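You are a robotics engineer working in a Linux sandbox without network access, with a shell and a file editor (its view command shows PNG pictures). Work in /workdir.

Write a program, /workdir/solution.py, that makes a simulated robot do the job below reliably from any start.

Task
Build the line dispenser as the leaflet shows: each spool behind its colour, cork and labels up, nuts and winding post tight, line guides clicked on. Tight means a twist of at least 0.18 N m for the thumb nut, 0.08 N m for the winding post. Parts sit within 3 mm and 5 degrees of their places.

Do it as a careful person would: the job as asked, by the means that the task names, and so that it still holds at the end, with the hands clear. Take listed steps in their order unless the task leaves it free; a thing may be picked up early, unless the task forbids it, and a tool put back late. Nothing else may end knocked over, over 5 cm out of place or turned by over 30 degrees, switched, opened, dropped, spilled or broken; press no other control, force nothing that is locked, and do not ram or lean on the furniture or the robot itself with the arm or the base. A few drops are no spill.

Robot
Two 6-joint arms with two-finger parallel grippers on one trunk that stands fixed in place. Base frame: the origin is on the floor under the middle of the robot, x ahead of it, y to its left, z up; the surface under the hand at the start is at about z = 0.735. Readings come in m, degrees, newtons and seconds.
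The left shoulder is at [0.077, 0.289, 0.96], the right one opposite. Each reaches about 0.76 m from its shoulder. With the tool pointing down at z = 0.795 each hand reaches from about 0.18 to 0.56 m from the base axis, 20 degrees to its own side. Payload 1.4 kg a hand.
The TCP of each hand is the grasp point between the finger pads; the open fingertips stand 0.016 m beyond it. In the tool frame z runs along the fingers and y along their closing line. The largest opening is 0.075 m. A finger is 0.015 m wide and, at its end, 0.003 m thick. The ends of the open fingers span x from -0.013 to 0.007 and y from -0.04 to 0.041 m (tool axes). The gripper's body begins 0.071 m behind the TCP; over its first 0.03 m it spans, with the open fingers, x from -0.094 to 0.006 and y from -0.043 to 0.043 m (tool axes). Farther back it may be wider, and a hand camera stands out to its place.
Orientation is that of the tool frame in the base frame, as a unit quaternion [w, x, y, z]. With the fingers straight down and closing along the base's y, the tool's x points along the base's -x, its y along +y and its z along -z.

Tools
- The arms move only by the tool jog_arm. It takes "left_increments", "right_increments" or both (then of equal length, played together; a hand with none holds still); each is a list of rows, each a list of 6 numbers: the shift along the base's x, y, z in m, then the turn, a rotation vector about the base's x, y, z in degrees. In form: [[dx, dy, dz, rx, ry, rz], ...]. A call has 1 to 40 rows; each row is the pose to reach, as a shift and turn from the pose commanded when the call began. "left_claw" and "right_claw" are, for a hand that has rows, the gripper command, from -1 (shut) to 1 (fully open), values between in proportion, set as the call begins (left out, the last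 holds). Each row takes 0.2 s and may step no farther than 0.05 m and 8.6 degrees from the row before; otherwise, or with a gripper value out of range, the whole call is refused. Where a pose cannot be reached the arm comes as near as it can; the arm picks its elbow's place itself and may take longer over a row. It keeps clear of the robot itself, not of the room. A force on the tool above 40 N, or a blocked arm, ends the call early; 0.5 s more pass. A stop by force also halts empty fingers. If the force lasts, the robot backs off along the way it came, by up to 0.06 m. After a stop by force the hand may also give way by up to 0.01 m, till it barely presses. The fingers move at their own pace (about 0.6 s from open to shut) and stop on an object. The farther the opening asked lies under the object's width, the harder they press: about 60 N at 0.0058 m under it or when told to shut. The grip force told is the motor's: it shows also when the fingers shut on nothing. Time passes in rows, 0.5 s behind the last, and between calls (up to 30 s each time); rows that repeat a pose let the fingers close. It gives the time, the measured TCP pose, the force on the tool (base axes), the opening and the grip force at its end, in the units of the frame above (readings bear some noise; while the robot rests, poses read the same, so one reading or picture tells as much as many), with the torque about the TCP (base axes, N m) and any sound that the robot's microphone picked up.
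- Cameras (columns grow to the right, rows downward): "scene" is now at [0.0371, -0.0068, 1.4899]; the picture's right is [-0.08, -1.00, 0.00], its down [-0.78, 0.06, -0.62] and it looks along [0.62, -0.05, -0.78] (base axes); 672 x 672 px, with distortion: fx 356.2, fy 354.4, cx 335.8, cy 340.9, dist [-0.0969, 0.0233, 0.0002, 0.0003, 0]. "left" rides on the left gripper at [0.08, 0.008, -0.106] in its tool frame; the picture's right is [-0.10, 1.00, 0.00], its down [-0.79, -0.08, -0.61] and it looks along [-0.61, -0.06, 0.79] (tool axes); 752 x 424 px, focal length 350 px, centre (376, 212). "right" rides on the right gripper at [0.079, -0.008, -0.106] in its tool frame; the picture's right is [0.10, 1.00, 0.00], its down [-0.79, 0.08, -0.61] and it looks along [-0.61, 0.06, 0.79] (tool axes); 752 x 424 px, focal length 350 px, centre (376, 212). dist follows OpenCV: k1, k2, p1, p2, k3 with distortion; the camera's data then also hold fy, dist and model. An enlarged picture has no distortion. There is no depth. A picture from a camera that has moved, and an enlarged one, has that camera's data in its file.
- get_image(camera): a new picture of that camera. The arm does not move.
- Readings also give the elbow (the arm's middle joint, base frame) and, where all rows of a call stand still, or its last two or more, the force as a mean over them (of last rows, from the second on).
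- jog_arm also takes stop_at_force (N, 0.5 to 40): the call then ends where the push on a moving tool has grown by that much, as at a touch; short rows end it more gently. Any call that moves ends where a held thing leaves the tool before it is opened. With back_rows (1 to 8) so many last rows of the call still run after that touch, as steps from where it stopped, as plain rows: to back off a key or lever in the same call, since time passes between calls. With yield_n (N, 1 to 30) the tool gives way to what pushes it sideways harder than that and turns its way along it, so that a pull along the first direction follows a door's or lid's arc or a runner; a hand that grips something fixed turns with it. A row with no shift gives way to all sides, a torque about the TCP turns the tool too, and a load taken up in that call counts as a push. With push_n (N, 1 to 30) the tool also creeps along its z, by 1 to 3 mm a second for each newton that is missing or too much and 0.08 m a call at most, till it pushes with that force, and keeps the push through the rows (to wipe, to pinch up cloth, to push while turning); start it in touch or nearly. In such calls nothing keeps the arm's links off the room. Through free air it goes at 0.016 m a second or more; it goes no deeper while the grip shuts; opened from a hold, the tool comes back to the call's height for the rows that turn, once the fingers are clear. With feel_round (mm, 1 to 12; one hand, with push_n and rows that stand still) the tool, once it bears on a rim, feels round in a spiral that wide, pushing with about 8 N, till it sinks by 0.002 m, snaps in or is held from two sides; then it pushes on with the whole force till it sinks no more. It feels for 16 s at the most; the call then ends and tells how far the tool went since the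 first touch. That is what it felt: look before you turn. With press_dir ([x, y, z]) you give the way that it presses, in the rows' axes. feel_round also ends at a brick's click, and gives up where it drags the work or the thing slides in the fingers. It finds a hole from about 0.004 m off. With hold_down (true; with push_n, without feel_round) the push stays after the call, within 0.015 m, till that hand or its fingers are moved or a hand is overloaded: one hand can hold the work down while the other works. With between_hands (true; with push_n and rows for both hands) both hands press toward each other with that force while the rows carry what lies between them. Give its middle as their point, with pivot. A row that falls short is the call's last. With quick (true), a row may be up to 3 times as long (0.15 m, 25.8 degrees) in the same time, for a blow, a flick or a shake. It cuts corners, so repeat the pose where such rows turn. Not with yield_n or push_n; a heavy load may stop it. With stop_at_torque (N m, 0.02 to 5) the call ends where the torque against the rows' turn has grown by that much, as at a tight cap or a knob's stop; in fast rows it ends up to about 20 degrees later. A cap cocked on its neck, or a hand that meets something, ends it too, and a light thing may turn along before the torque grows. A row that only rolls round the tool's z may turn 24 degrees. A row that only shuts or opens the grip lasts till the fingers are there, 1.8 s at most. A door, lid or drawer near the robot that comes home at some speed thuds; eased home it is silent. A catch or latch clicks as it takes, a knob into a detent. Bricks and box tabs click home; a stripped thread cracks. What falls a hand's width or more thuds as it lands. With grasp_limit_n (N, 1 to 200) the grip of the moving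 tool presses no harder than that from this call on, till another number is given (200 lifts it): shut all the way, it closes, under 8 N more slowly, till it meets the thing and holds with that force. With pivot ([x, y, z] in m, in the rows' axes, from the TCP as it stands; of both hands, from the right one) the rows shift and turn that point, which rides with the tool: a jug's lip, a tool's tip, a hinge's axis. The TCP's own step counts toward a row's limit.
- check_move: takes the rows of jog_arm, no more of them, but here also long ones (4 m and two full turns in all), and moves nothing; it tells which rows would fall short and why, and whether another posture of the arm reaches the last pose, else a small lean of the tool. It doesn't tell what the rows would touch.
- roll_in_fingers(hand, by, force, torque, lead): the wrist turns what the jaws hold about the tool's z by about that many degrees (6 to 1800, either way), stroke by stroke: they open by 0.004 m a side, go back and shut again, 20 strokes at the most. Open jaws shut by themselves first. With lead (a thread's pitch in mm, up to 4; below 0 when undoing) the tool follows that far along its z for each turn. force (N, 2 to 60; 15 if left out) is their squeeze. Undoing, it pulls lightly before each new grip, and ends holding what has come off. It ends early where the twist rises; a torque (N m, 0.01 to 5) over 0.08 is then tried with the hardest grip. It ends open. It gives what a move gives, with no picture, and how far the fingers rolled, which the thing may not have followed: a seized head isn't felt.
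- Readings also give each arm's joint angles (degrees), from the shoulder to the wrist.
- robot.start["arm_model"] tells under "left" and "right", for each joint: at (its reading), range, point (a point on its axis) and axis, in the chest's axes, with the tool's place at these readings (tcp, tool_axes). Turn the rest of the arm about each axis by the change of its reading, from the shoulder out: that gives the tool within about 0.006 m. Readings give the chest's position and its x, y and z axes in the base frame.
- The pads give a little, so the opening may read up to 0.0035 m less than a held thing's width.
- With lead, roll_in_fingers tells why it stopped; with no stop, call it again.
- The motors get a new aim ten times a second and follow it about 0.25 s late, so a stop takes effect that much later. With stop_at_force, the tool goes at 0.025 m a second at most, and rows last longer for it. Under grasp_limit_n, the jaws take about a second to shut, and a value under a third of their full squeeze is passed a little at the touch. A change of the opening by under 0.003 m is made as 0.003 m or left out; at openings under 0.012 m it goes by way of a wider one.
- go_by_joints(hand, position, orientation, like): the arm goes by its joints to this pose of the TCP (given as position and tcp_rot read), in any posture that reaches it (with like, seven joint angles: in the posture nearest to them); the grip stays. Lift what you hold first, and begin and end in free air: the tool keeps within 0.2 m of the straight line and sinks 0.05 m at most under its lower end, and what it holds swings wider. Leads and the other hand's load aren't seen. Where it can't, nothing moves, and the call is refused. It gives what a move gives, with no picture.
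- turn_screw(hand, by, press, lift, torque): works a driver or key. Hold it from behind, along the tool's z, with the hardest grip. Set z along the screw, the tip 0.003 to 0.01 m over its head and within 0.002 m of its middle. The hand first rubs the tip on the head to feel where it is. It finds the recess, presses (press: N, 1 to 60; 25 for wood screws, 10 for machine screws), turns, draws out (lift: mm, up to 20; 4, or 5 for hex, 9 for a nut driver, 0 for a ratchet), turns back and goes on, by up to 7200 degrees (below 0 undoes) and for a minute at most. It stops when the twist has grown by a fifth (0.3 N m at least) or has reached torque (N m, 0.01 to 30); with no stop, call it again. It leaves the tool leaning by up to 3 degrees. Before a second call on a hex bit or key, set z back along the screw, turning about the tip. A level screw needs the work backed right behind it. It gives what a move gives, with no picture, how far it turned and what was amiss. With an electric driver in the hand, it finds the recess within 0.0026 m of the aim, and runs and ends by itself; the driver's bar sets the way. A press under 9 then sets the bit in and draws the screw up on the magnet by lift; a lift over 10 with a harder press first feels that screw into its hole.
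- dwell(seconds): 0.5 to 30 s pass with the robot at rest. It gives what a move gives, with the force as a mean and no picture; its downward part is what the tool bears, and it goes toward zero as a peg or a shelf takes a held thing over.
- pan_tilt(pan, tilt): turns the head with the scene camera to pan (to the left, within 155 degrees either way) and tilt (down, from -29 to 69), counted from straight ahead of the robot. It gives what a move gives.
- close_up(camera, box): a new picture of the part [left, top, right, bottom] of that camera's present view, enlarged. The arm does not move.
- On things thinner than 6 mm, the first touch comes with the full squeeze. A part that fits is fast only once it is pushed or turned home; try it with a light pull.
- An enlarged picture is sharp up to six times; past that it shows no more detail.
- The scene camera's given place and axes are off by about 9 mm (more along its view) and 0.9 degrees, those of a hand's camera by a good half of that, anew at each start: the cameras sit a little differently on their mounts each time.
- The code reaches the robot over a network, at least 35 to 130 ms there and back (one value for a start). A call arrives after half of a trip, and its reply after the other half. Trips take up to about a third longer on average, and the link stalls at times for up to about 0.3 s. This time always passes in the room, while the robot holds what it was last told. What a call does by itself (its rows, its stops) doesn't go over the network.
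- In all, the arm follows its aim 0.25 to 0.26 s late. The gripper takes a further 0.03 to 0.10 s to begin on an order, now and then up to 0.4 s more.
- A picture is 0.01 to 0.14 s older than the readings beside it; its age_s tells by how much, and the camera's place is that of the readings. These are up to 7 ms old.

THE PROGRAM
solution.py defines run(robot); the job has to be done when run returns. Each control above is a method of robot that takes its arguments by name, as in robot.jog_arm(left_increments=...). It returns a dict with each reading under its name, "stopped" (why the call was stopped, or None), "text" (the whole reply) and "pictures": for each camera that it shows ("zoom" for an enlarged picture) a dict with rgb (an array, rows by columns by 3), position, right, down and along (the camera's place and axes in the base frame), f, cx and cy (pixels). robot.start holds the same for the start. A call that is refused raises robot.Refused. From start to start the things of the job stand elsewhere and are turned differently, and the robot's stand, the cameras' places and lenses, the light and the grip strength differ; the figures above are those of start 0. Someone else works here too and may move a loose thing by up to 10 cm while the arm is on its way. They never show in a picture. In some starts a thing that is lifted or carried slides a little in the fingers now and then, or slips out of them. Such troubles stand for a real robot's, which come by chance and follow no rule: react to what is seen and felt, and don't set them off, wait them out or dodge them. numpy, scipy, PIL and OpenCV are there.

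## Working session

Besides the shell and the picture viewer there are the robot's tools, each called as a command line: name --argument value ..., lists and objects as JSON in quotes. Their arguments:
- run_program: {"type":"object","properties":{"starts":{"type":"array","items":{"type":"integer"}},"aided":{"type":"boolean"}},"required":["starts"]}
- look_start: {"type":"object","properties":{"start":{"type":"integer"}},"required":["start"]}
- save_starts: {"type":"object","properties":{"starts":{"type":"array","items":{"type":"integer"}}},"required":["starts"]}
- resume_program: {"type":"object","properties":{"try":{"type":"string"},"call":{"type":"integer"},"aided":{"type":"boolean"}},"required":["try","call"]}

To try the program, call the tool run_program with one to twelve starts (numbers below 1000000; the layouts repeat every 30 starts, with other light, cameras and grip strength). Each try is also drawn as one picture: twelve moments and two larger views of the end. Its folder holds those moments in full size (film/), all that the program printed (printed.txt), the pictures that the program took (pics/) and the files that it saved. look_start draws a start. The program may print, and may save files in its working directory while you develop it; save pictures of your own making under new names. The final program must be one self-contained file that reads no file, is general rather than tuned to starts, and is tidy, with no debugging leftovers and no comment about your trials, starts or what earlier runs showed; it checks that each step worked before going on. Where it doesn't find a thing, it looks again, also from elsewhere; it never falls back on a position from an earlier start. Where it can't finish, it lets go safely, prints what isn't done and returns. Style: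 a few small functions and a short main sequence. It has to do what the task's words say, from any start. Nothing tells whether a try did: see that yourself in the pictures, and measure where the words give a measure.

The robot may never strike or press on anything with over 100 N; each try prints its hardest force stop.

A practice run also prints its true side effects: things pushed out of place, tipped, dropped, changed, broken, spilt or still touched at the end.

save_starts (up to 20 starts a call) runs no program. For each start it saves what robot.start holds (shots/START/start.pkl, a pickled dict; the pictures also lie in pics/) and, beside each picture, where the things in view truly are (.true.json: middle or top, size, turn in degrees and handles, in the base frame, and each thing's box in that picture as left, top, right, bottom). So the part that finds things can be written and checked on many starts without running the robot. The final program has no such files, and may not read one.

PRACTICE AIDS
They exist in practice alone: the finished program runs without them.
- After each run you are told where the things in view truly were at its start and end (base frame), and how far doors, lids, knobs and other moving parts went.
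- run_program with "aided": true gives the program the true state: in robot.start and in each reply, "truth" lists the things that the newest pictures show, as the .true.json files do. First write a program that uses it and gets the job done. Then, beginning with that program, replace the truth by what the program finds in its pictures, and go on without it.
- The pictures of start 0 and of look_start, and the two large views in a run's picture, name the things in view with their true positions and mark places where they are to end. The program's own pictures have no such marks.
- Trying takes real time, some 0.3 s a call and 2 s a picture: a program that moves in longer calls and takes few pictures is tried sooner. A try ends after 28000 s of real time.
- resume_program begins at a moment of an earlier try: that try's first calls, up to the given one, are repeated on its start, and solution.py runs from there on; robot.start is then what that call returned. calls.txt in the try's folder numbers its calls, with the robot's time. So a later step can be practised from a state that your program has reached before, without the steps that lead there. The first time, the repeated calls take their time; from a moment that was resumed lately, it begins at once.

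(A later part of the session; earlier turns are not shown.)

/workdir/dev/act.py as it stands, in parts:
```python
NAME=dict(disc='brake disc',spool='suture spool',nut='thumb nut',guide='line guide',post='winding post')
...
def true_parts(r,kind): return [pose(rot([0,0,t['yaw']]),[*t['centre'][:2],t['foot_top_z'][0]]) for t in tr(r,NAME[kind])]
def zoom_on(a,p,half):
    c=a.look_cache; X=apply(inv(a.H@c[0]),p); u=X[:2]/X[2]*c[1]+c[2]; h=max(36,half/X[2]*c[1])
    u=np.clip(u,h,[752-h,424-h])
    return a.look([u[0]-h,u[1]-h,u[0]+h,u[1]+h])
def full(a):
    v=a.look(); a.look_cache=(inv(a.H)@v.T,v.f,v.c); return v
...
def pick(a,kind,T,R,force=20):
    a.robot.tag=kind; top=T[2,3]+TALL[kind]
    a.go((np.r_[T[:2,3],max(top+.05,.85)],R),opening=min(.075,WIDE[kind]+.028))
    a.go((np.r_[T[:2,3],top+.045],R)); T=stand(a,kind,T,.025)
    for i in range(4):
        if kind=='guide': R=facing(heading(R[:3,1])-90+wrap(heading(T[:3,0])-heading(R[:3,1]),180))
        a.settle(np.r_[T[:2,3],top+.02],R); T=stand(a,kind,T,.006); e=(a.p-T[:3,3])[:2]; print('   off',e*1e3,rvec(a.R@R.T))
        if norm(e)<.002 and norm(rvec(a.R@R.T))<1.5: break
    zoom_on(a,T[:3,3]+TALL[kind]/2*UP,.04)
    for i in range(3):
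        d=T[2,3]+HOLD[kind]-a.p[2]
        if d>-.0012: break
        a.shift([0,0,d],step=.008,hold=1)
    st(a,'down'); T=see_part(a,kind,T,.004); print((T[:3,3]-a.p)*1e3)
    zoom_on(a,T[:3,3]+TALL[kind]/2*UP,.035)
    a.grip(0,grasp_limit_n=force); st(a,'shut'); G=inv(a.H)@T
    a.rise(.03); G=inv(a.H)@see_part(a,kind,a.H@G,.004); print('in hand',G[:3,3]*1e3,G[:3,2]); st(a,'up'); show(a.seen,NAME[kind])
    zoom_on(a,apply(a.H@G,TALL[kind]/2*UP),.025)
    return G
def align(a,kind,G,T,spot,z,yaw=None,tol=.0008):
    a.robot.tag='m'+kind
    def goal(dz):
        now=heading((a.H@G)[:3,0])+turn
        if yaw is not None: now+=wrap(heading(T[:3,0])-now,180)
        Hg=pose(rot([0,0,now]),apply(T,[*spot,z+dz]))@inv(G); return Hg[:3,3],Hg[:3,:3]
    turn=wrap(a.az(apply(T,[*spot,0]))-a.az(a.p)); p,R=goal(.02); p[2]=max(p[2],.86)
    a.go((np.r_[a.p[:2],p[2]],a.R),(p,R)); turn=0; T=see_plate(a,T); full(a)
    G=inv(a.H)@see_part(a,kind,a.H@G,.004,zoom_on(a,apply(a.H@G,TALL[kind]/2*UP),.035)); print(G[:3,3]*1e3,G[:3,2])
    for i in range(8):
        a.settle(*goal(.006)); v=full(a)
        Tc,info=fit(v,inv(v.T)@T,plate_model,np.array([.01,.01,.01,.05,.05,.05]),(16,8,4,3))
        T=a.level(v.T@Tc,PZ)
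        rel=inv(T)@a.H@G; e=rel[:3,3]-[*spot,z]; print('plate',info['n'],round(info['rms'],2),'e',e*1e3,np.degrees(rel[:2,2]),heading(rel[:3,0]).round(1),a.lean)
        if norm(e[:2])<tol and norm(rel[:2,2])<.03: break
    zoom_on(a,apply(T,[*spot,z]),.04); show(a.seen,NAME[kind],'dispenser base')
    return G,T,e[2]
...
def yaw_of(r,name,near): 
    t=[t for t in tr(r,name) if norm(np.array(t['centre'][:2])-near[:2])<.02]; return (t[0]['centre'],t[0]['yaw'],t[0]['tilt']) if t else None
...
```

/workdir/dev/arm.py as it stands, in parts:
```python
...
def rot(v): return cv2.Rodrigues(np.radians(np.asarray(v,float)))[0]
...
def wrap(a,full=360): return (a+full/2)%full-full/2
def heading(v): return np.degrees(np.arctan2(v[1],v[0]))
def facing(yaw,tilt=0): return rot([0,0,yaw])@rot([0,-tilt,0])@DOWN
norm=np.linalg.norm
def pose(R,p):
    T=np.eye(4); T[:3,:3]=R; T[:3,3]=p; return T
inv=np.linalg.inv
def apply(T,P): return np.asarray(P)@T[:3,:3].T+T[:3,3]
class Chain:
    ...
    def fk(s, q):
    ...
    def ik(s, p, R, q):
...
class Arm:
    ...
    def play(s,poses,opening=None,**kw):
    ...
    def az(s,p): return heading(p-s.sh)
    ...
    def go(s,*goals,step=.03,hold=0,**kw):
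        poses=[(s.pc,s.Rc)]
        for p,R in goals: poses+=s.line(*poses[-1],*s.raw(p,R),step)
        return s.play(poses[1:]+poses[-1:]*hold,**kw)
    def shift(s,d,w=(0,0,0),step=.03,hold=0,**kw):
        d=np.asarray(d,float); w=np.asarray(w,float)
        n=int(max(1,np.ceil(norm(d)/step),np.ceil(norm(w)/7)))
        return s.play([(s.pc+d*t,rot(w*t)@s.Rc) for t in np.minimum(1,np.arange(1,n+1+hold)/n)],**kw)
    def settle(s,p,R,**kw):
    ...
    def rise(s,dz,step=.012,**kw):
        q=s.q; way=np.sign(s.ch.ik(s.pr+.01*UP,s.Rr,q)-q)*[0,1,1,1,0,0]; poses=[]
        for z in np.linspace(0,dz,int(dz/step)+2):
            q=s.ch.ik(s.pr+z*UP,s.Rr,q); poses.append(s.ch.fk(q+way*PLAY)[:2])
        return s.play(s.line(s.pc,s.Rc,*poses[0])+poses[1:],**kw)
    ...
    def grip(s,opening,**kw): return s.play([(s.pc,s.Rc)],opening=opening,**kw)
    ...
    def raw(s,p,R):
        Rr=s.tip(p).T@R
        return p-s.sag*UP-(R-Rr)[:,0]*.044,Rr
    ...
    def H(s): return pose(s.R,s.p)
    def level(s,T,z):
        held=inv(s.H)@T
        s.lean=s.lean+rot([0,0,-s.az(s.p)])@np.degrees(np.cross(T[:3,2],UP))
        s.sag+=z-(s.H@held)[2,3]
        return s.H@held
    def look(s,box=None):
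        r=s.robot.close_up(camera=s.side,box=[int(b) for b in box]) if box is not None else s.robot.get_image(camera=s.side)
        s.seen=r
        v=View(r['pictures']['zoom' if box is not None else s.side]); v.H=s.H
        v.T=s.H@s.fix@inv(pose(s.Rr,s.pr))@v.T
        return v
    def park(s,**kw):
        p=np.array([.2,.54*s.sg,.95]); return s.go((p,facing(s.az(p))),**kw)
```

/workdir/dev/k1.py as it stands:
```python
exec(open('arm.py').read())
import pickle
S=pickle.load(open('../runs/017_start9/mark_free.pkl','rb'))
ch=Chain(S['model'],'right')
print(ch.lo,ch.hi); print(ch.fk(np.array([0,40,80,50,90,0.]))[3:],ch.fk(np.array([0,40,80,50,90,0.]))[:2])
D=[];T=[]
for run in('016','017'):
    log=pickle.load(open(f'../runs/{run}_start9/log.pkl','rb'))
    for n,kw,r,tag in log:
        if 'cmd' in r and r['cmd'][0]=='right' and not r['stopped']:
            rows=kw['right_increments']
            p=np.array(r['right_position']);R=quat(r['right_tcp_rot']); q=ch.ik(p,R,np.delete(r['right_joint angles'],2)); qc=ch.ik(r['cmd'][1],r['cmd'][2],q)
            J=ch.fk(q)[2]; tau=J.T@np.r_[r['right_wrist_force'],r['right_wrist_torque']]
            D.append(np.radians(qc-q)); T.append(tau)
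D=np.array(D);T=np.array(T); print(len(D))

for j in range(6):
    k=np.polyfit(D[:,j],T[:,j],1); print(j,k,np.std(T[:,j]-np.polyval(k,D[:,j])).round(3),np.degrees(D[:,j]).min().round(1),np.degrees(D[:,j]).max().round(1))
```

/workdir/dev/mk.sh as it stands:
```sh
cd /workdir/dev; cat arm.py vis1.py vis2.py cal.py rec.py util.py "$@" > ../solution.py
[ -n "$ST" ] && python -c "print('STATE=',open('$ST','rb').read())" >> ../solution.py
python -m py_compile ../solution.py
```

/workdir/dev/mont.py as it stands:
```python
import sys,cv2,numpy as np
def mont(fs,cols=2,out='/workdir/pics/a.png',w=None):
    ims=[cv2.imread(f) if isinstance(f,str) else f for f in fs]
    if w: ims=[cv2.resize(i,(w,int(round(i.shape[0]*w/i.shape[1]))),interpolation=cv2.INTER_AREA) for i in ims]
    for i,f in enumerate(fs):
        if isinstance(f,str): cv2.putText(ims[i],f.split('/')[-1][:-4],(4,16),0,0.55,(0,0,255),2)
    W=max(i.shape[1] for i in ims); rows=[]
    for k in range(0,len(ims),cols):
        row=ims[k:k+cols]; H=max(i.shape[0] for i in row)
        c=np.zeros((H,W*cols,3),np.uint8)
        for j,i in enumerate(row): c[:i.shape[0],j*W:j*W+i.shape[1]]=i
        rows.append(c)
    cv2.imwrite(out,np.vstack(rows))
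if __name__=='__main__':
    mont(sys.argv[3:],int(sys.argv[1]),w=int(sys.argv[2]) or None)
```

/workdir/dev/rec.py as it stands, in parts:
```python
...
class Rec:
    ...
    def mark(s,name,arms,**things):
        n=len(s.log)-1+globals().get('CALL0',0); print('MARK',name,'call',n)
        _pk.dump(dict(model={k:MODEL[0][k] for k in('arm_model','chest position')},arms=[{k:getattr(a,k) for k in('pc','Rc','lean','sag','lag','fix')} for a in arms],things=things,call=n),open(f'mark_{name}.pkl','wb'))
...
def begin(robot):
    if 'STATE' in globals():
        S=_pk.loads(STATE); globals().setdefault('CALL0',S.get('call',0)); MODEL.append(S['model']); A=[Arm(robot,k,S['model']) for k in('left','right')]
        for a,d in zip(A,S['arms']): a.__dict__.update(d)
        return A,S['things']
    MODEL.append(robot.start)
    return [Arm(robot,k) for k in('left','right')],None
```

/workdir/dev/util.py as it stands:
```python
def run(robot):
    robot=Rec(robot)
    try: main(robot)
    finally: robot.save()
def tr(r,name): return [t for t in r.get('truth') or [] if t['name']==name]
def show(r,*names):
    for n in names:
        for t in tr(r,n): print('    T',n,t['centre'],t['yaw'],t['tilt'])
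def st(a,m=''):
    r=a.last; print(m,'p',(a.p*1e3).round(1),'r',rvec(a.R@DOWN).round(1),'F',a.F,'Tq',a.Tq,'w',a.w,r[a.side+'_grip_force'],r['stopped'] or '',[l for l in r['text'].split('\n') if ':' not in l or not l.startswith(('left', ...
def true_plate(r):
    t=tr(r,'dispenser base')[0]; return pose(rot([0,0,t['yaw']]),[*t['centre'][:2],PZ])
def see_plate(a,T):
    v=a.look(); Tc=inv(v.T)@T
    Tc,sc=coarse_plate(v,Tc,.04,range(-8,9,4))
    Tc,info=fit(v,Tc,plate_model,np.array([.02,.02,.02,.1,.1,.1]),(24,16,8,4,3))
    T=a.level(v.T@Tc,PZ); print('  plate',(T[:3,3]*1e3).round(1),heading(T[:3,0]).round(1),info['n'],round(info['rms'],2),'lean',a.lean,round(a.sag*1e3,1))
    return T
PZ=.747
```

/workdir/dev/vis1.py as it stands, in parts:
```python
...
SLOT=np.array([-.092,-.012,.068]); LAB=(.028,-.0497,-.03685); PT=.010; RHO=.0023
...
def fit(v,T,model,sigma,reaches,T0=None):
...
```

View /workdir/pics/a.png

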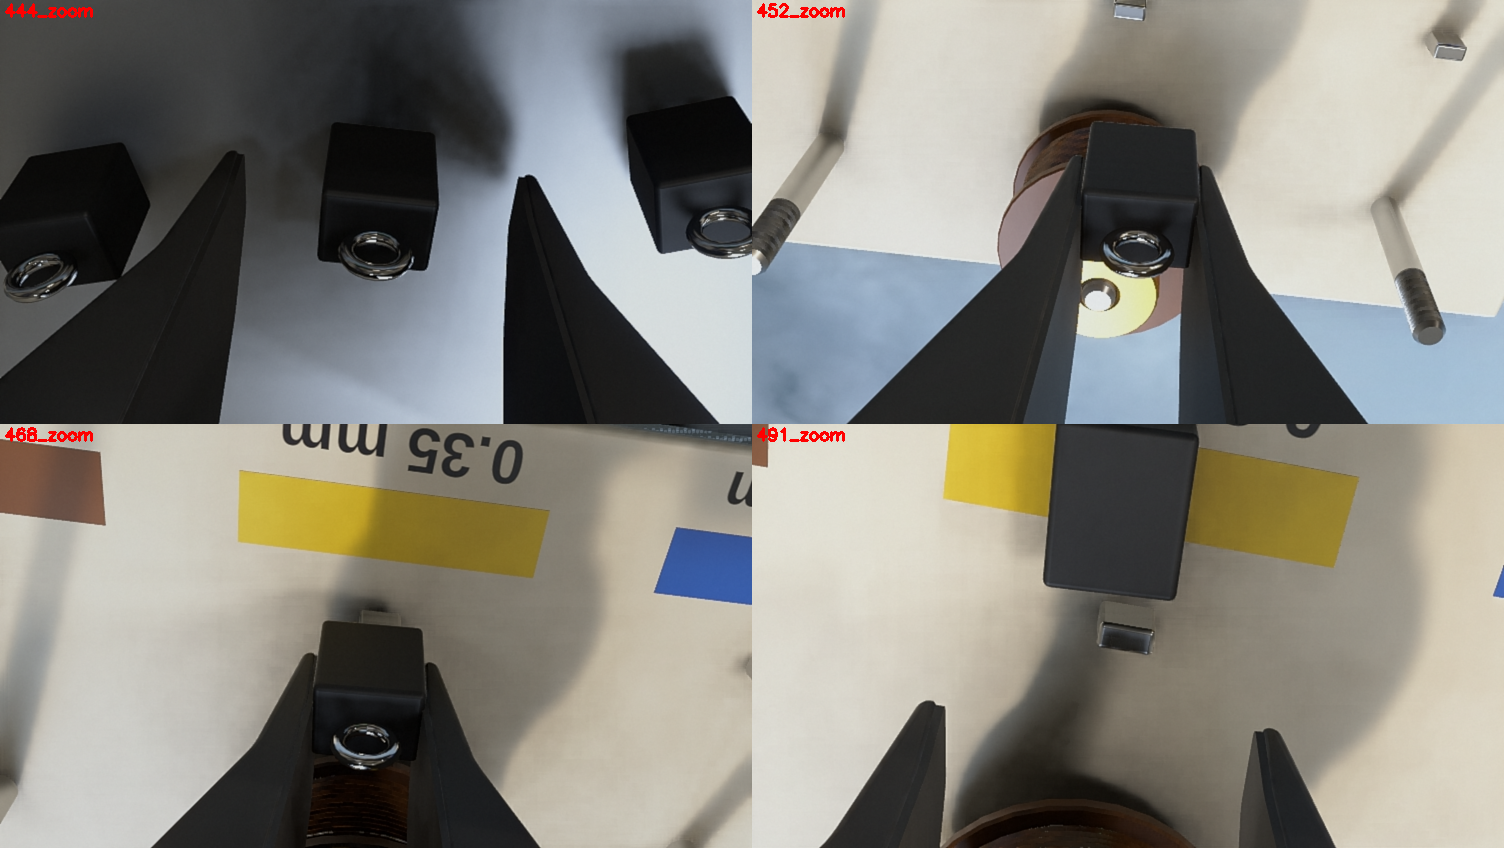

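```bash
cd /workdir/dev; cat >> k1.py <<'E'
for d,t in list(zip(D,T))[-32:]: print(np.degrees(d).round(1),t.round(2),(-t/d).round(0))
E
python k1.py | tail -32
```

```text
[ 0.   0.  -0.1  0.   0.1  1.5] [ 0.12  0.03  0.96  0.88 -0.07 -0.08] [ -186.   -58.   618. -3788.    26.     3.]
[ 0.1 -2.6  0.5  0.4 -0.   1.8] [ 0.01  0.97  0.46 -0.2   0.09  0.01] [ -9.  22. -50.  27. 244.  -0.]
[-0.1 -1.4  0.8  0.3  0.3  0.6] [ 0.07 -0.29 -0.98 -0.61 -0.11  0.07] [ 29. -12.  70. 110.  23.  -8.]
[ 0.4  0.9 -0.8 -0.   0.3  1.9] [-0.01  0.65  1.48  0.99  0.05  0.01] [   2.  -41.  108. 3537.  -12.   -0.]
[ 0.3  0.9  0.8 -1.5  0.3  1.9] [-0.19 -0.13  0.02  0.15  0.1  -0.03] [ 38.   9.  -2.   6. -21.   1.]
[ 0.2  1.   1.2 -0.6  0.8  2.3] [-0.3  -0.23  0.03  0.18  0.16 -0.08] [ 73.  13.  -2.  16. -12.   2.]
[ 0.1  0.9  0.6 -0.2  0.5  2.4] [-0.14 -0.21  0.13  0.21  0.05 -0.08] [ 68.  13. -12.  66.  -6.   2.]
[ 0.   0.7  0.9 -0.5  0.6  2.3] [-0.37 -0.29  0.15  0.32  0.15 -0.12] [2939.   23.  -10.   39.  -14.    3.]
[ 0.   0.8  0.8 -0.4  0.6  2.4] [-0.04 -0.74 -0.36  0.1  -0.05  0.  ] [207.  55.  25.  16.   5.  -0.]
[ 0.1  0.7  0.9 -0.3  0.7  2.1] [-0.37 -0.65  0.14  0.47  0.1  -0.1 ] [318.  50.  -9.  81.  -8.   3.]
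[-0.1 -2.  -0.5  1.1 -0.   1.1] [-0.15  0.68  0.45 -0.02  0.05  0.07] [-76.  20.  53.   1. 368.  -4.]
[-0.2 -1.6  0.7  0.7  0.6  2.6] [ 0.02 -0.09 -0.59 -0.52  0.04 -0.04] [ 6. -3. 46. 42. -4.  1.]
[ 0.3  0.8  0.8 -0.3  0.5  2.4] [-0.24 -0.29  0.11  0.25  0.05 -0.02] [46. 20. -8. 53. -6.  0.]
[ 0.3  0.9  0.5 -0.2  0.5  2.6] [-0.04 -0.18  0.18  0.28 -0.02 -0.05] [  7.  11. -20.  74.   3.   1.]
[ 0.2  1.1  0.3 -0.2  0.4  2.4] [ 0.32 -0.33  0.34  0.52 -0.25  0.11] [-84.  17. -61. 176.  32.  -2.]
[ 0.3  0.8  0.6 -0.2  0.7  2.3] [-0.25 -0.2   0.5   0.6   0.09 -0.11] [ 54.  14. -46. 176.  -8.   3.]
[ 0.4  0.9  0.8 -0.4  0.6  2.8] [-0.1  -0.18  0.06  0.19 -0.02 -0.05] [15. 11. -5. 28.  2.  1.]
[ 0.4  1.1  0.7 -0.4  0.6  2.7] [-0.26 -0.75 -0.48  0.05  0.05 -0.1 ] [41. 39. 40.  8. -5.  2.]
[ 0.3  1.   0.5 -0.   0.5  2.4] [ 0.06 -0.26 -0.06  0.12 -0.04 -0.06] [-13.  15.   7. 382.   4.   1.]
[ 0.3  1.7  0.9 -1.3  0.6  2.4] [-0.03 -1.81 -0.7   0.33 -0.07 -0.06] [ 5. 62. 45. 14.  7.  1.]
[ 0.3  2.1  1.1 -2.2  0.6  2.4] [ 0.09 -2.72 -1.13  0.35 -0.15 -0.03] [-18.  75.  56.   9.  14.   1.]
[ 0.2  2.6  1.2 -3.   0.6  2.4] [ 0.02 -3.12 -1.03  0.61 -0.11  0.03] [-5. 68. 48. 12. 12. -1.]
[ 0.2  3.6  1.3 -4.3  0.6  2.4] [ 0.17 -3.9  -0.75  1.19 -0.17 -0.04] [-54.  63.  33.  16.  16.   1.]
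[ 0.2  4.5  1.5 -5.6  0.6  2.4] [ 0.13 -5.84 -1.58  1.59 -0.33  0.02] [-38.  74.  59.  16.  29.  -0.]
[ 0.2  5.6  1.7 -6.9  0.6  2.4] [-0.12 -6.85 -1.78  1.72 -0.13 -0.04] [45. 70. 60. 14. 14.  1.]
[ 0.2  6.3  2.4 -8.8  0.6  2.4] [-0.1  -8.31 -2.09  2.13 -0.16 -0.06] [32. 75. 51. 14. 16.  1.]
[  0.1   7.1   2.6 -10.3   0.5   2.3] [-0.33 -9.82 -2.99  2.11 -0.05 -0.11] [139.  79.  66.  12.   6.   3.]
[ 0.1  0.6  0.1 -0.6  0.2  1.3] [ 0.1  -0.87  0.49  0.79  0.07 -0.05] [ -47.   84. -232.   71.  -24.    2.]
[ 0.2  0.6  0.3 -1.2  0.2  1.5] [-0.42  0.06  0.22  0.17  0.16 -0.03] [133.  -5. -48.   8. -41.   1.]
[ 0.  -2.1 -0.   0.8 -0.1  1.3] [ 0.19  0.5   0.39  0.01 -0.07  0.03] [-2838.    14.  1003.    -1.   -67.    -1.]
[ 0.2 -1.9 -0.1  0.7  0.   1.7] [ 0.18  0.34  0.02 -0.24 -0.1   0.08] [-54.  10.  10.  19. 221.  -3.]
[-0.2 -1.9  1.9 -0.5  0.6  1.3] [ 0.03 -0.31 -1.4  -1.01 -0.14  0.07] [   9.   -9.   42. -126.   14.   -3.]
```

```bash
cd /workdir/dev; cat >> arm.py <<'E'

    def press(s,p,R,f,rows=3,**kw):
        p,R=s.raw(p,R); q=s.ch.ik(p,R,s.q); tau=s.ch.fk(q)[2][:3].T@(-f*UP)
        way=np.sign(s.ch.ik(p-.01*UP,R,q)-q); way[[0,4,5]]=1
        aim=q+np.degrees(tau/STIFF)+way*s.lag; q0=s.ch.ik(s.pc,s.Rc,s.q)
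        return s.play([s.ch.fk(q0+(aim-q0)*min(1,t))[:2] for t in np.arange(1,rows+2)/rows],**kw)
STIFF=np.array([80,80,80,10,10,10.])
E
python - <<'E'
s=open('/workdir/dev/act.py').read()
s=s.replace("if kind=='guide': R=facing(heading(R[:3,1])-90+wrap(heading(T[:3,0])-heading(R[:3,1]),180))","if kind=='guide': R=facing(heading(R[:3,1])-90+wrap(heading(T[:3,1])-heading(R[:3,1]),180))")
s=s.replace("turn=wrap(a.az(apply(T,[*spot,0]))-a.az(a.p));","turn=wrap(a.az(apply(T,[*spot,0]))-heading(a.R[:,1])+90);")
open('/workdir/dev/act.py','w').write(s)
E
cat > e15.py <<'E'
def main(robot):
    (L,R),W=begin(robot); T=W['T']; a=R
    kind='guide'; Tp=pose(rot([0,0,-95]),[.408,-.273,.739]); a.go(([.408,-.273,.87],facing(20))); Rg=facing(85,0)
    G=pick(a,kind,Tp,Rg,50); a.rise(.05)
    G,T,h=align(a,kind,G,T,[SLOT[1]+.00025,-.0241],.0084,yaw=0)
    robot.mark('guide',(L,R),T=T,G=G,h=h)
    p,Rt=a.p.copy(),a.R.copy()
    a.shift([0,0,-h-.002],step=.003,hold=1)
    for f in(0,3,6,10,14,18,22,26,30,35):
        if f: a.press(np.r_[p[:2],a.p[2]-.001],Rt,f)
        st(a,f); z=apply(inv(T),(a.H@G)[:3,3])*1e3; a.look(); print(z,yaw_of(a.seen,NAME[kind],a.p))
        if 'click' in a.last['text']: break
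    full(a); zoom_on(a,(a.H@G)[:3,3],.03)
    a.press(a.p,a.R,0); a.grip(.03); a.rise(.03); full(a); show(a.seen,NAME[kind]); zoom_on(a,apply(T,[SLOT[1],-.024,.01]),.03); a.rise(.07)
    a.go(([.3,-.3,.9],facing(0))); a.park(); r=robot.get_image(camera='scene'); kind='post'
    robot.mark('free2',(L,R),T=T)
    Tp=true_parts(r,kind)[0]; Rg=facing(a.az(Tp[:3,3]),0)
    G=pick(a,kind,Tp,Rg,30); a.rise(.05)
    robot.mark('post',(L,R),T=T,G=G)
    G,T,h=align(a,kind,G,T,[.1204,-.036],.011)
    robot.mark('post2',(L,R),T=T,G=G,h=h)
E
ST=../runs/017_start9/mark_free.pkl sh mk.sh act.py e15.py
```

```text
(no output)
```

resume_program --try "017_start9" --call 381 --aided true

```text
start 9: the program ran to its end; ended at 658 s after 99 calls; force stops 0; side effects: disp post is still touched; picture: runs/018_start9/film.png
truly, at the start (base frame, m): dispenser base middle [0.497, 0.045, 0.769], turned -88.0 degrees; brake disc middle [0.627, -0.074, 0.74], turned -98.0 degrees; suture spool middle [0.54, 0.329, 0.749], turned -106.0 degrees; brake disc middle [0.547, 0.414, 0.74], turned 177.0 degrees; suture spool middle [0.583, 0.241, 0.749], turned -64.0 degrees; brake disc middle [0.665, 0.056, 0.74], turned -173.0 degrees; suture spool middle [0.41, 0.252, 0.749], turned -52.0 degrees; thumb nut middle [0.496, -0.213, 0.747], turned 3.0 degrees; line guide middle [0.406, -0.217, 0.755], turned -79.0 degrees; thumb nut middle [0.499, -0.283, 0.747], turned 3.0 degrees; line guide middle [0.408, -0.269, 0.755], turned -99.0 degrees; thumb nut middle [0.502, -0.353, 0.747], turned 3.0 degrees; line guide middle [0.411, -0.321, 0.755], turned -82.0 degrees; winding post middle [0.418, -0.372, 0.77], turned 3.0 degrees; fittings tray middle [0.449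, -0.29, 0.74], turned -87.0 degrees
truly, at the end (base frame, m): dispenser base middle [0.307, -0.035, 0.769], turned -63.0 degrees; brake disc middle [0.627, -0.074, 0.74], turned -98.0 degrees; suture spool middle [0.54, 0.329, 0.749], turned -106.0 degrees; brake disc middle [0.327, -0.012, 0.752], turned 118.0 degrees; suture spool middle [0.583, 0.241, 0.749], turned -64.0 degrees; brake disc middle [0.665, 0.056, 0.74], turned -173.0 degrees; suture spool middle [0.327, -0.012, 0.771], turned -93.0 degrees; thumb nut middle [0.493, -0.216, 0.747], turned 4.0 degrees; line guide middle [0.403, -0.222, 0.755], turned -78.0 degrees; thumb nut middle [0.327, -0.012, 0.793], turned 29.0 degrees; line guide middle [0.298, -0.062, 0.756], turned 161.0 degrees; thumb nut middle [0.503, -0.355, 0.747], turned 4.0 degrees; line guide middle [0.411, -0.325, 0.755], turned -81.0 degrees; winding post middle [0.325, -0.164, 0.802], turned 54.0 degrees; fittings tray middle [0.448, -0.294, 0.74], turned -86.0 degrees
.02] w 0.0132 51.5  ['stops so far: 1']
[-10.14 -27.75   1.88] ([0.283, -0.037, 0.773], -61.0, 2)
30 p [271.7 -34.3 770.1] r [ -2.4   1.7 118.6] F [-0.1  0.3 32.4] Tq [0.01 0.07 0.02] w 0.0132 50.7  ['stops so far: 1']
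[-10.31 -29.17  -0.12] ([0.283, -0.037, 0.773], -61.0, 2)
35 p [272.1 -34.9 769.5] r [ -2.4   2.  118.6] F [-2.2 -0.7 39. ] Tq [-0.02  0.1  -0.02] w 0.0132 50.7  ['stops so far: 1']
[ -9.55 -29.16  -0.71] ([0.283, -0.037, 0.773], -61.0, 2)
    T line guide [0.403, -0.222, 0.755] -78.0 0
    T line guide [0.298, -0.062, 0.756] 161.0 90
    T line guide [0.411, -0.325, 0.755] -81.0 0
MARK free2 call 440
   post score 0.61 101 0.69 [ 424.6 -378.8  739. ] lean [-2.   -0.19  0.  ] 9.8
   post score 0.63 91 0.53 [ 424.2 -377.5  739. ] lean [-1.8  -0.69  0.  ] 10.8
   off [ 2.9  -0.78] [-0.2  -0.46  1.28]
   post score 0.64 105 0.6 [ 424.2 -377.2  739. ] lean [-1.81 -0.71  0.  ] 11.0
   off [ 2.08 -0.65] [-0.18 -0.26  0.92]
   post score 0.68 110 0.65 [ 423.7 -377.2  739. ] lean [-1.76 -0.53  0.  ] 10.1
   off [ 0.74 -0.39] [0.18 0.34 0.8 ]
down p [ 425.3 -377.3  779.7] r [ -0.1   0.1 -11.1] F [-0.3  0.1  2. ] Tq [0.03 0.07 0.03] w 0.0482 0.1  ['stops so far: 1']
   post score 0.67 87 0.67 [ -1.     0.84 -39.72]
shut p [ 425.3 -377.8  779.4] r [ -0.2   0.  -11.1] F [ 0.7 -0.2  4.3] Tq [ 0.04  0.04 -0.02] w 0.0187 27.1  ['stops so far: 1']
   post score 0.62 79 0.67 in hand [ 1.81  1.21 39.91] [-0.   -0.02 -1.  ]
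up p [ 428.6 -378.8  807.5] r [-0.1 -0.2 -9.9] F [ 0.2 -0.1 -2.4] Tq [ 0.05 -0.05 -0.01] w 0.0187 26.9  ['stops so far: 1']
    T winding post [0.422, -0.378, 0.797] 6.0 0
MARK post call 459
  plate [305.5 -32.6 747. ] -63.6 193 0.13 lean [-2.28  0.79  0.  ] -0.1
   post score 0.44 85 0.71 [ 1.38  1.93 39.26] [-0.   -0.01 -1.  ]
plate 159 0.2 e [1.45 0.79 6.85] [ 0.05 -0.07] 110.6 [-2.22  0.7   0.  ]
plate 160 0.17 e [ 0.98 -1.09  6.33] [ 0.17 -0.09] 111.5 [-2.21  0.69  0.  ]
plate 161 0.19 e [ 0.6  -1.5   5.32] [-0.22  0.34] 112.4 [-2.2   0.67  0.  ]
plate 164 0.13 e [0.75 1.44 5.96] [ 0.16 -0.28] 113.3 [-2.19  0.67  0.  ]
plate 164 0.15 e [ 1.52 -1.88  5.36] [0.1  0.15] 114.2 [-2.21  0.6   0.  ]
plate 166 0.13 e [ 0.93 -0.09  4.28] [-0.25  0.14] 115.2 [-2.2   0.63  0.  ]
plate 173 0.15 e [0.98 1.79 6.86] [ 0.18 -0.01] 116.2 [-2.22  0.64  0.  ]
plate 176 0.11 e [ 0.4  -0.92  5.65] [-0.05  0.12] 117.3 [-2.24  0.6   0.  ]
    T winding post [0.325, -0.164, 0.802] 54.0 1
    T dispenser base [0.307, -0.035, 0.769] -63.0 0
MARK post2 call 480
```

```bash
cd /workdir/runs/018_start9; head -48 printed.txt | cut -c1-200; cd pics; python /workdir/dev/mont.py 2 752 $(ls *zoom.png | sed -n '3,10p')
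```

```text
   guide score 0.88 96 0.18 [ 406.2 -268.4  739. ] lean [-1.39  0.47  0.  ] 8.7
   guide score 0.86 93 0.2 [ 405.4 -268.6  739. ] lean [-1.18  0.25  0.  ] 6.1
   off [ 2.37 -1.04] [0.76 0.2  2.1 ]
   guide score 0.87 94 0.32 [ 405.1 -269.   739. ] lean [-1.3   0.72  0.  ] 5.5
   off [2.77 1.73] [0.34 0.41 1.61]
   guide score 0.82 93 0.19 [ 405.9 -269.8  739. ] lean [-2.01  0.08  0.  ] 4.3
   off [-0.51  1.2 ] [-0.33 -0.45  1.38]
down p [ 405.7 -268.4  764.2] r [-0.6 -0.1 82.8] F [-0.6 -0.4  1.3] Tq [0.01 0.08 0.02] w 0.0461 0.1  ['stops so far: 1']
   guide score 0.8 96 0.38 [  0.46  -1.19 -24.9 ]
shut p [ 405.7 -268.4  763.9] r [-0.6 -0.  82.8] F [-0.9 -0.6  2.9] Tq [0.   0.06 0.05] w 0.0132 50.8  ['stops so far: 1']
   guide score 0.65 88 0.42 in hand [ 0.85  0.73 24.68] [ 0.01 -0.01 -1.  ]
up p [ 410.8 -269.1  792.6] r [-0.8 -0.6 84.3] F [-0.6  0.2 -2.3] Tq [ 0.02 -0.04 -0.03] w 0.0132 51.4  ['stops so far: 1']
    T line guide [0.403, -0.222, 0.755] -78.0 0
    T line guide [0.411, -0.273, 0.783] -95.0 0
    T line guide [0.411, -0.325, 0.755] -81.0 0
  plate [301.2 -32.9 747. ] -63.7 128 0.18 lean [-2.14  0.46  0.  ] -1.1
   guide score 0.58 90 0.44 [ 0.29  1.35 23.25] [ 0.03 -0.01 -1.  ]
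plate 107 0.23 e [1.34 0.41 7.29] [0.18 0.05] 0.9 [-2.13  0.46  0.  ]
plate 109 0.27 e [0.53 0.14 4.95] [0.15 0.01] 1.2 [-2.16  0.32  0.  ]
    T line guide [0.403, -0.222, 0.755] -78.0 0
    T line guide [0.282, -0.038, 0.777] -62.0 2
    T line guide [0.411, -0.325, 0.755] -81.0 0
    T dispenser base [0.307, -0.035, 0.769] -63.0 0
MARK guide call 409
0 p [275.9 -30.7 778.3] r [ -2.1   0.3 118. ] F [ 0.4 -0.6  2.7] Tq [-0.01  0.04  0.02] w 0.0132 50.5  ['stops so far: 1']
[-11.98 -23.47   8.05] ([0.283, -0.037, 0.773], -62.0, 2)
3 p [275.7 -30.5 777.9] r [ -2.4   0.3 118.1] F [0.6 0.9 7. ] Tq [ 0.03  0.02 -0.02] w 0.0132 51.0  ['stops so far: 1']
[-12.17 -23.51   7.65] ([0.283, -0.037, 0.773], -62.0, 2)
6 p [275.4 -30.6 777. ] r [ -2.4   0.5 118.4] F [-0.1  0.3  9.8] Tq [-0.02  0.06 -0.01] w 0.0132 50.7  ['stops so far: 1']
[-12.19 -23.86   6.75] ([0.283, -0.037, 0.773], -61.0, 2)
10 p [275.4 -30.7 776.6] r [ -2.2   0.5 118.4] F [-0.3  0.2 13.7] Tq [-0.02  0.09 -0.06] w 0.0132 50.9  ['stops so far: 1']
[-12.13 -23.93   6.35] ([0.283, -0.037, 0.773], -61.0, 2)
14 p [275.1 -30.9 776. ] r [ -2.5   0.6 118.4] F [ 0.2  1.1 16.5] Tq [-0.02  0.07 -0.01] w 0.0132 51.2  ['stops so far: 1']
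[-11.99 -24.28   5.76] ([0.283, -0.037, 0.773], -61.0, 2)
18 p [275.  -31.  775.5] r [ -2.5   0.6 118.5] F [-0.6  0.1 21.7] Tq [ 0.04  0.06 -0.02] w 0.0132 50.9  ['stops so far: 1']
[-11.94 -24.41   5.26] ([0.283, -0.037, 0.773], -61.0, 2)
22 p [274.1 -32.5 774.6] r [ -2.4   0.9 118.5] F [-0.5  0.6 25.6] Tq [-0.01  0.07 -0.01] w 0.0132 50.7  ['stops so far: 1']
[-10.99 -25.99   4.36] ([0.283, -0.037, 0.773], -61.0, 2)
26 p [273.  -33.9 772.1] r [ -2.4   1.4 118.5] F [-1.7 -0.9 28.8] Tq [-0.01  0.01 -0.02] w 0.0132 51.5  ['stops so far: 1']
[-10.14 -27.75   1.88] ([0.283, -0.037, 0.773], -61.0, 2)
30 p [271.7 -34.3 770.1] r [ -2.4   1.7 118.6] F [-0.1  0.3 32.4] Tq [0.01 0.07 0.02] w 0.0132 50.7  ['stops so far: 1']
[-10.31 -29.17  -0.12] ([0.283, -0.037, 0.773], -61.0, 2)
35 p [272.1 -34.9 769.5] r [ -2.4   2.  118.6] F [-2.2 -0.7 39. ] Tq [-0.02  0.1  -0.02] w 0.0132 50.7  ['stops so far: 1']
[ -9.55 -29.16  -0.71] ([0.283, -0.037, 0.773], -61.0, 2)
    T line guide [0.403, -0.222, 0.755] -78.0 0
    T line guide [0.298, -0.062, 0.756] 161.0 90
    T line guide [0.411, -0.325, 0.755] -81.0 0
MARK free2 call 440
```

View /workdir/pics/a.png

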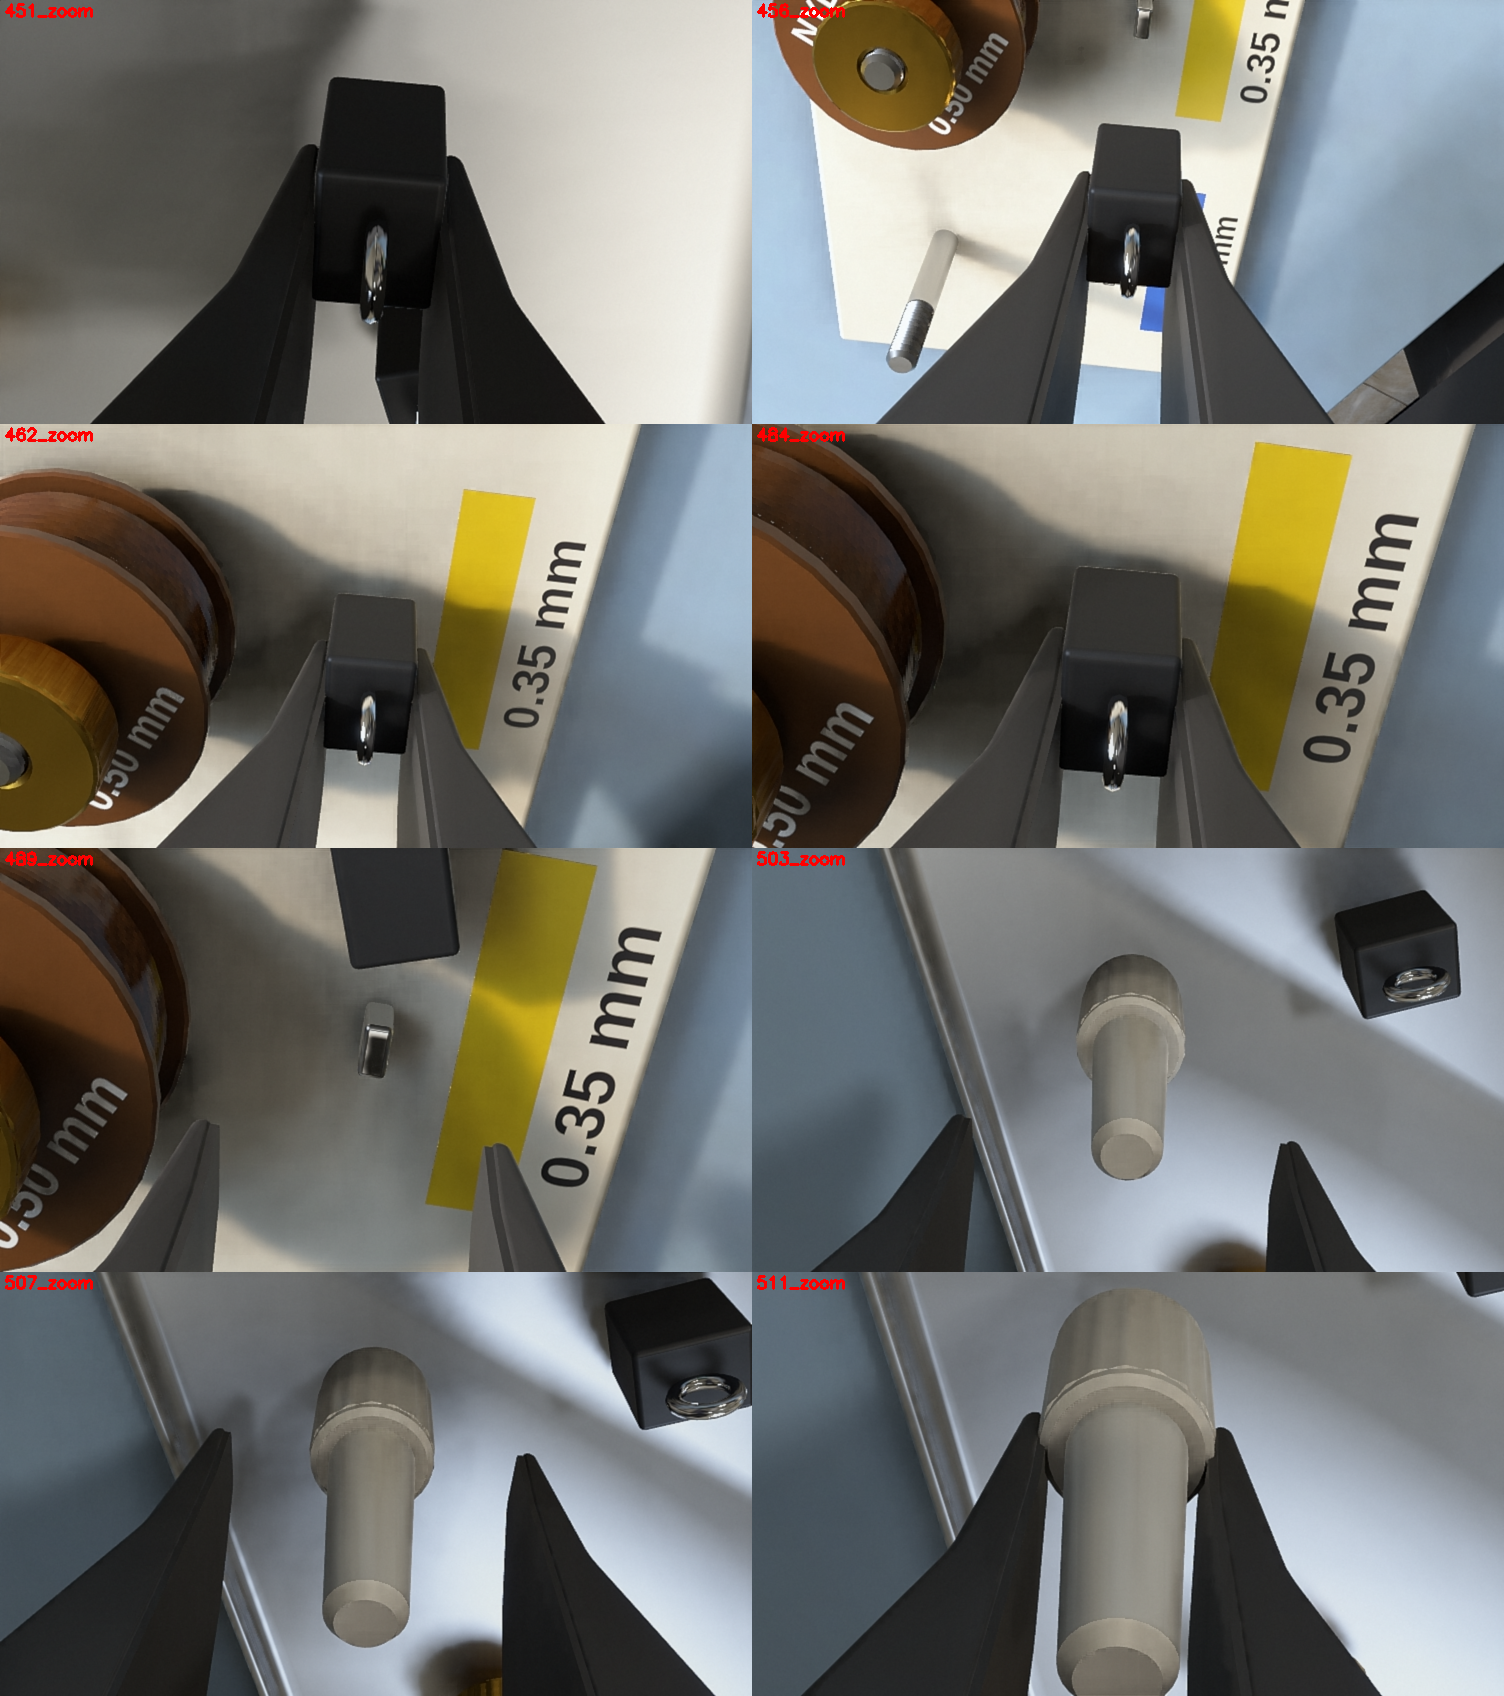

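```bash
cd /workdir/dev; cat >> act.py <<'E'
def tour(a,T,spot,views,half=.03):
    c=apply(T,spot); a.robot.tag='tour'
    for yaw,h,back in views:
        R=facing(a.az(c)+yaw); p=c+h*UP+R[:,0]*back
        a.go((np.r_[a.p[:2],max(a.p[2],.84)],a.R),(np.r_[p[:2],max(p[2],.84)],R),(p,R),hold=1,opening=.075)
        T=see_plate(a,T); full(a); zoom_on(a,c,half)
    a.robot.tag=''; return T
E
cat > e16.py <<'E'
def main(robot):
    (L,R),W=begin(robot); T=W['T']; a=R; G=W['G']; kind='guide'; spot=[SLOT[1]+.00025,-.0241]; z=.0095
    G=G@pose(np.eye(3),(a.H@G)[:3,:3].T@T[:3,:3]@[.0022,.0012,.0015]); full(a)
    def goal(dz):
        now=heading((a.H@G)[:3,0]); now+=wrap(heading(T[:3,0])-now,180)
        Hg=pose(rot([0,0,now]),apply(T,[*spot,z+dz]))@inv(G); return Hg[:3,3],Hg[:3,:3]
    for k in range(5):
        for i in range(8):
            a.settle(*goal(.004)); v=full(a)
            Tc,info=fit(v,inv(v.T)@T,plate_model,np.array([.01,.01,.01,.05,.05,.05]),(16,8,4,3))
            T=a.level(v.T@Tc,PZ)
            rel=inv(T)@a.H@G; e=rel[:3,3]-[*spot,z]; print('plate',info['n'],round(info['rms'],2),'e',e*1e3,np.degrees(rel[:2,2]),heading(rel[:3,0]).round(1),a.lean)
            if norm(e[:2])<.0008: break
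        p,Rt=a.p.copy(),a.R.copy(); robot.tag='touch'
        a.shift([0,0,-e[2]-.003],step=.003,hold=1)
        for f in(0,4,8,12,16,20,25,30):
            if f: a.press(np.r_[p[:2],a.p[2]],Rt,f)
            st(a,f); zz=apply(inv(T),(a.H@G)[:3,3])*1e3; full(a); t=yaw_of(a.seen,NAME[kind],a.p); print(zz,t)
            if f==0: zoom_on(a,(a.H@G)[:3,3]+.01*UP,.025)
            if 'click' in a.last['text'] or (f==8 and t[0][2]>.7725): break
        robot.tag=''
        if 'click' in a.last['text'] or t[0][2]<.766: break
        a.rise(.01)
    full(a); zoom_on(a,(a.H@G)[:3,3],.03)
    a.press(a.p,a.R,0); a.grip(.03); a.rise(.06); full(a); show(a.seen,NAME[kind])
    robot.mark('on',(L,R),T=T)
    tour(a,T,[*spot,.012],[(90,.07,.0),(45,.07,.01),(0,.07,0),(-45,.07,0),(-90,.07,0),(-20,.12,.03),(60,.11,.04)])
E
ST=../runs/018_start9/mark_guide.pkl sh mk.sh act.py e16.py
```

```text
(no output)
```

resume_program --try "018_start9" --call 409 --aided true

```text
start 9: the program ran to its end; ended at 625 s after 54 calls; force stops 0; side effects: none; picture: runs/019_start9/film.png
truly, at the start (base frame, m): dispenser base middle [0.497, 0.045, 0.769], turned -88.0 degrees; brake disc middle [0.627, -0.074, 0.74], turned -98.0 degrees; suture spool middle [0.54, 0.329, 0.749], turned -106.0 degrees; brake disc middle [0.547, 0.414, 0.74], turned 177.0 degrees; suture spool middle [0.583, 0.241, 0.749], turned -64.0 degrees; brake disc middle [0.665, 0.056, 0.74], turned -173.0 degrees; suture spool middle [0.41, 0.252, 0.749], turned -52.0 degrees; thumb nut middle [0.496, -0.213, 0.747], turned 3.0 degrees; line guide middle [0.406, -0.217, 0.755], turned -79.0 degrees; thumb nut middle [0.499, -0.283, 0.747], turned 3.0 degrees; line guide middle [0.408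, -0.269, 0.755], turned -99.0 degrees; thumb nut middle [0.502, -0.353, 0.747], turned 3.0 degrees; line guide middle [0.411, -0.321, 0.755], turned -82.0 degrees; winding post middle [0.418, -0.372, 0.77], turned 3.0 degrees; fittings tray middle [0.449, -0.29, 0.74], turned -87.0 degrees
truly, at the end (base frame, m): dispenser base middle [0.307, -0.035, 0.769], turned -63.0 degrees; brake disc middle [0.627, -0.074, 0.74], turned -98.0 degrees; suture spool middle [0.54, 0.329, 0.749], turned -106.0 degrees; suture spool middle [0.583, 0.241, 0.749], turned -64.0 degrees; brake disc middle [0.665, 0.056, 0.74], turned -173.0 degrees; suture spool middle [0.327, -0.012, 0.771], turned -93.0 degrees; line guide middle [0.403, -0.222, 0.755], turned -78.0 degrees; thumb nut middle [0.327, -0.012, 0.793], turned 29.0 degrees; line guide middle [0.28, -0.035, 0.763], turned -61.0 degrees; fittings tray middle [0.448, -0.294, 0.74], turned -86.0 degrees
plate 111 0.23 e [0.75 0.22 3.57] [-0.14  0.28] 1.2 [-2.15  0.48  0.  ]
0 p [274.3 -29.6 776.6] r [ -2.4   0.6 117.9] F [ 0.4 -0.5  1.7] Tq [0.03 0.07 0.03] w 0.0132 50.9  ['stops so far: 1']
[-11.53 -23.55   7.87] ([0.281, -0.036, 0.772], -62.0, 2)
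4 p [273.4 -28.6 774.9] r [ -2.4   0.6 118.1] F [1.  0.  5.9] Tq [ 0.    0.01 -0.02] w 0.0132 51.6  ['stops so far: 1']
[-12.83 -23.9    6.17] ([0.28, -0.035, 0.771], -62.0, 2)
8 p [273.3 -28.5 774.1] r [ -2.2   0.8 118.4] F [-1.9 -1.3 10.1] Tq [ 0.01  0.04 -0.07] w 0.0132 51.1  ['stops so far: 1']
[-12.97 -23.99   5.37] ([0.28, -0.035, 0.771], -61.0, 2)
12 p [272.5 -29.  766.9] r [ -2.1   0.9 118.5] F [ 0.2  1.6 11.2] Tq [ 0.07  0.08 -0.1 ] w 0.0132 50.5  ['heard: snap', 'stops so far: 1']
[-12.89 -24.98  -1.83] ([0.28, -0.035, 0.763], -61.0, 2)
16 p [272.4 -29.2 766.2] r [ -2.1   0.9 118.5] F [-0.2 -0.6 20. ] Tq [ 0.06  0.09 -0.09] w 0.0132 50.9  ['stops so far: 1']
[-12.76 -25.16  -2.53] ([0.28, -0.035, 0.763], -61.0, 2)
20 p [272.1 -29.3 765.8] r [ -1.9   1.  118.5] F [ 0.1  1.1 22.5] Tq [-0.02  0.12 -0.07] w 0.0132 50.9  ['stops so far: 1']
[-12.81 -25.53  -2.93] ([0.28, -0.035, 0.763], -61.0, 2)
25 p [271.3 -30.3 764.4] r [ -1.9   1.3 118.6] F [-1.6 -0.5 28.4] Tq [ 0.04  0.   -0.06] w 0.0132 50.6  ['stops so far: 1']
[-12.23 -26.76  -4.33] ([0.28, -0.035, 0.763], -61.0, 2)
30 p [268.7 -32.5 760.5] r [ -2.1   2.1 118.6] F [ 0.   0.7 30.7] Tq [0.   0.04 0.02] w 0.0132 51.1  ['stops so far: 1']
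[-11.26 -30.27  -8.2 ] ([0.28, -0.035, 0.763], -61.0, 1)
    T line guide [0.403, -0.222, 0.755] -78.0 0
    T line guide [0.28, -0.035, 0.763] -61.0 0
    T line guide [0.411, -0.325, 0.755] -81.0 0
MARK on call 435
  plate [303.6 -33.4 747. ] -63.7 182 0.1 lean [-2.22  0.17  0.  ] -1.5
  plate [303.8 -33.3 747. ] -64.0 186 0.35 lean [-2.44  0.78  0.  ] -0.6
  plate [304.8 -33.  747. ] -63.9 166 0.14 lean [-2.58  0.86  0.  ] -1.2
  plate [305.6 -32.8 747. ] -64.0 201 0.11 lean [-2.25  1.47  0.  ] -1.4
  plate [305.8 -33.4 747. ] -64.0 140 0.17 lean [-1.76  1.63  0.  ] -1.1
  plate [303.5 -32.4 747. ] -63.4 205 0.09 lean [-2.31  1.07  0.  ] -1.7
  plate [302.8 -32.8 747. ] -63.5 210 0.22 lean [-2.25  0.73  0.  ] -0.8
```

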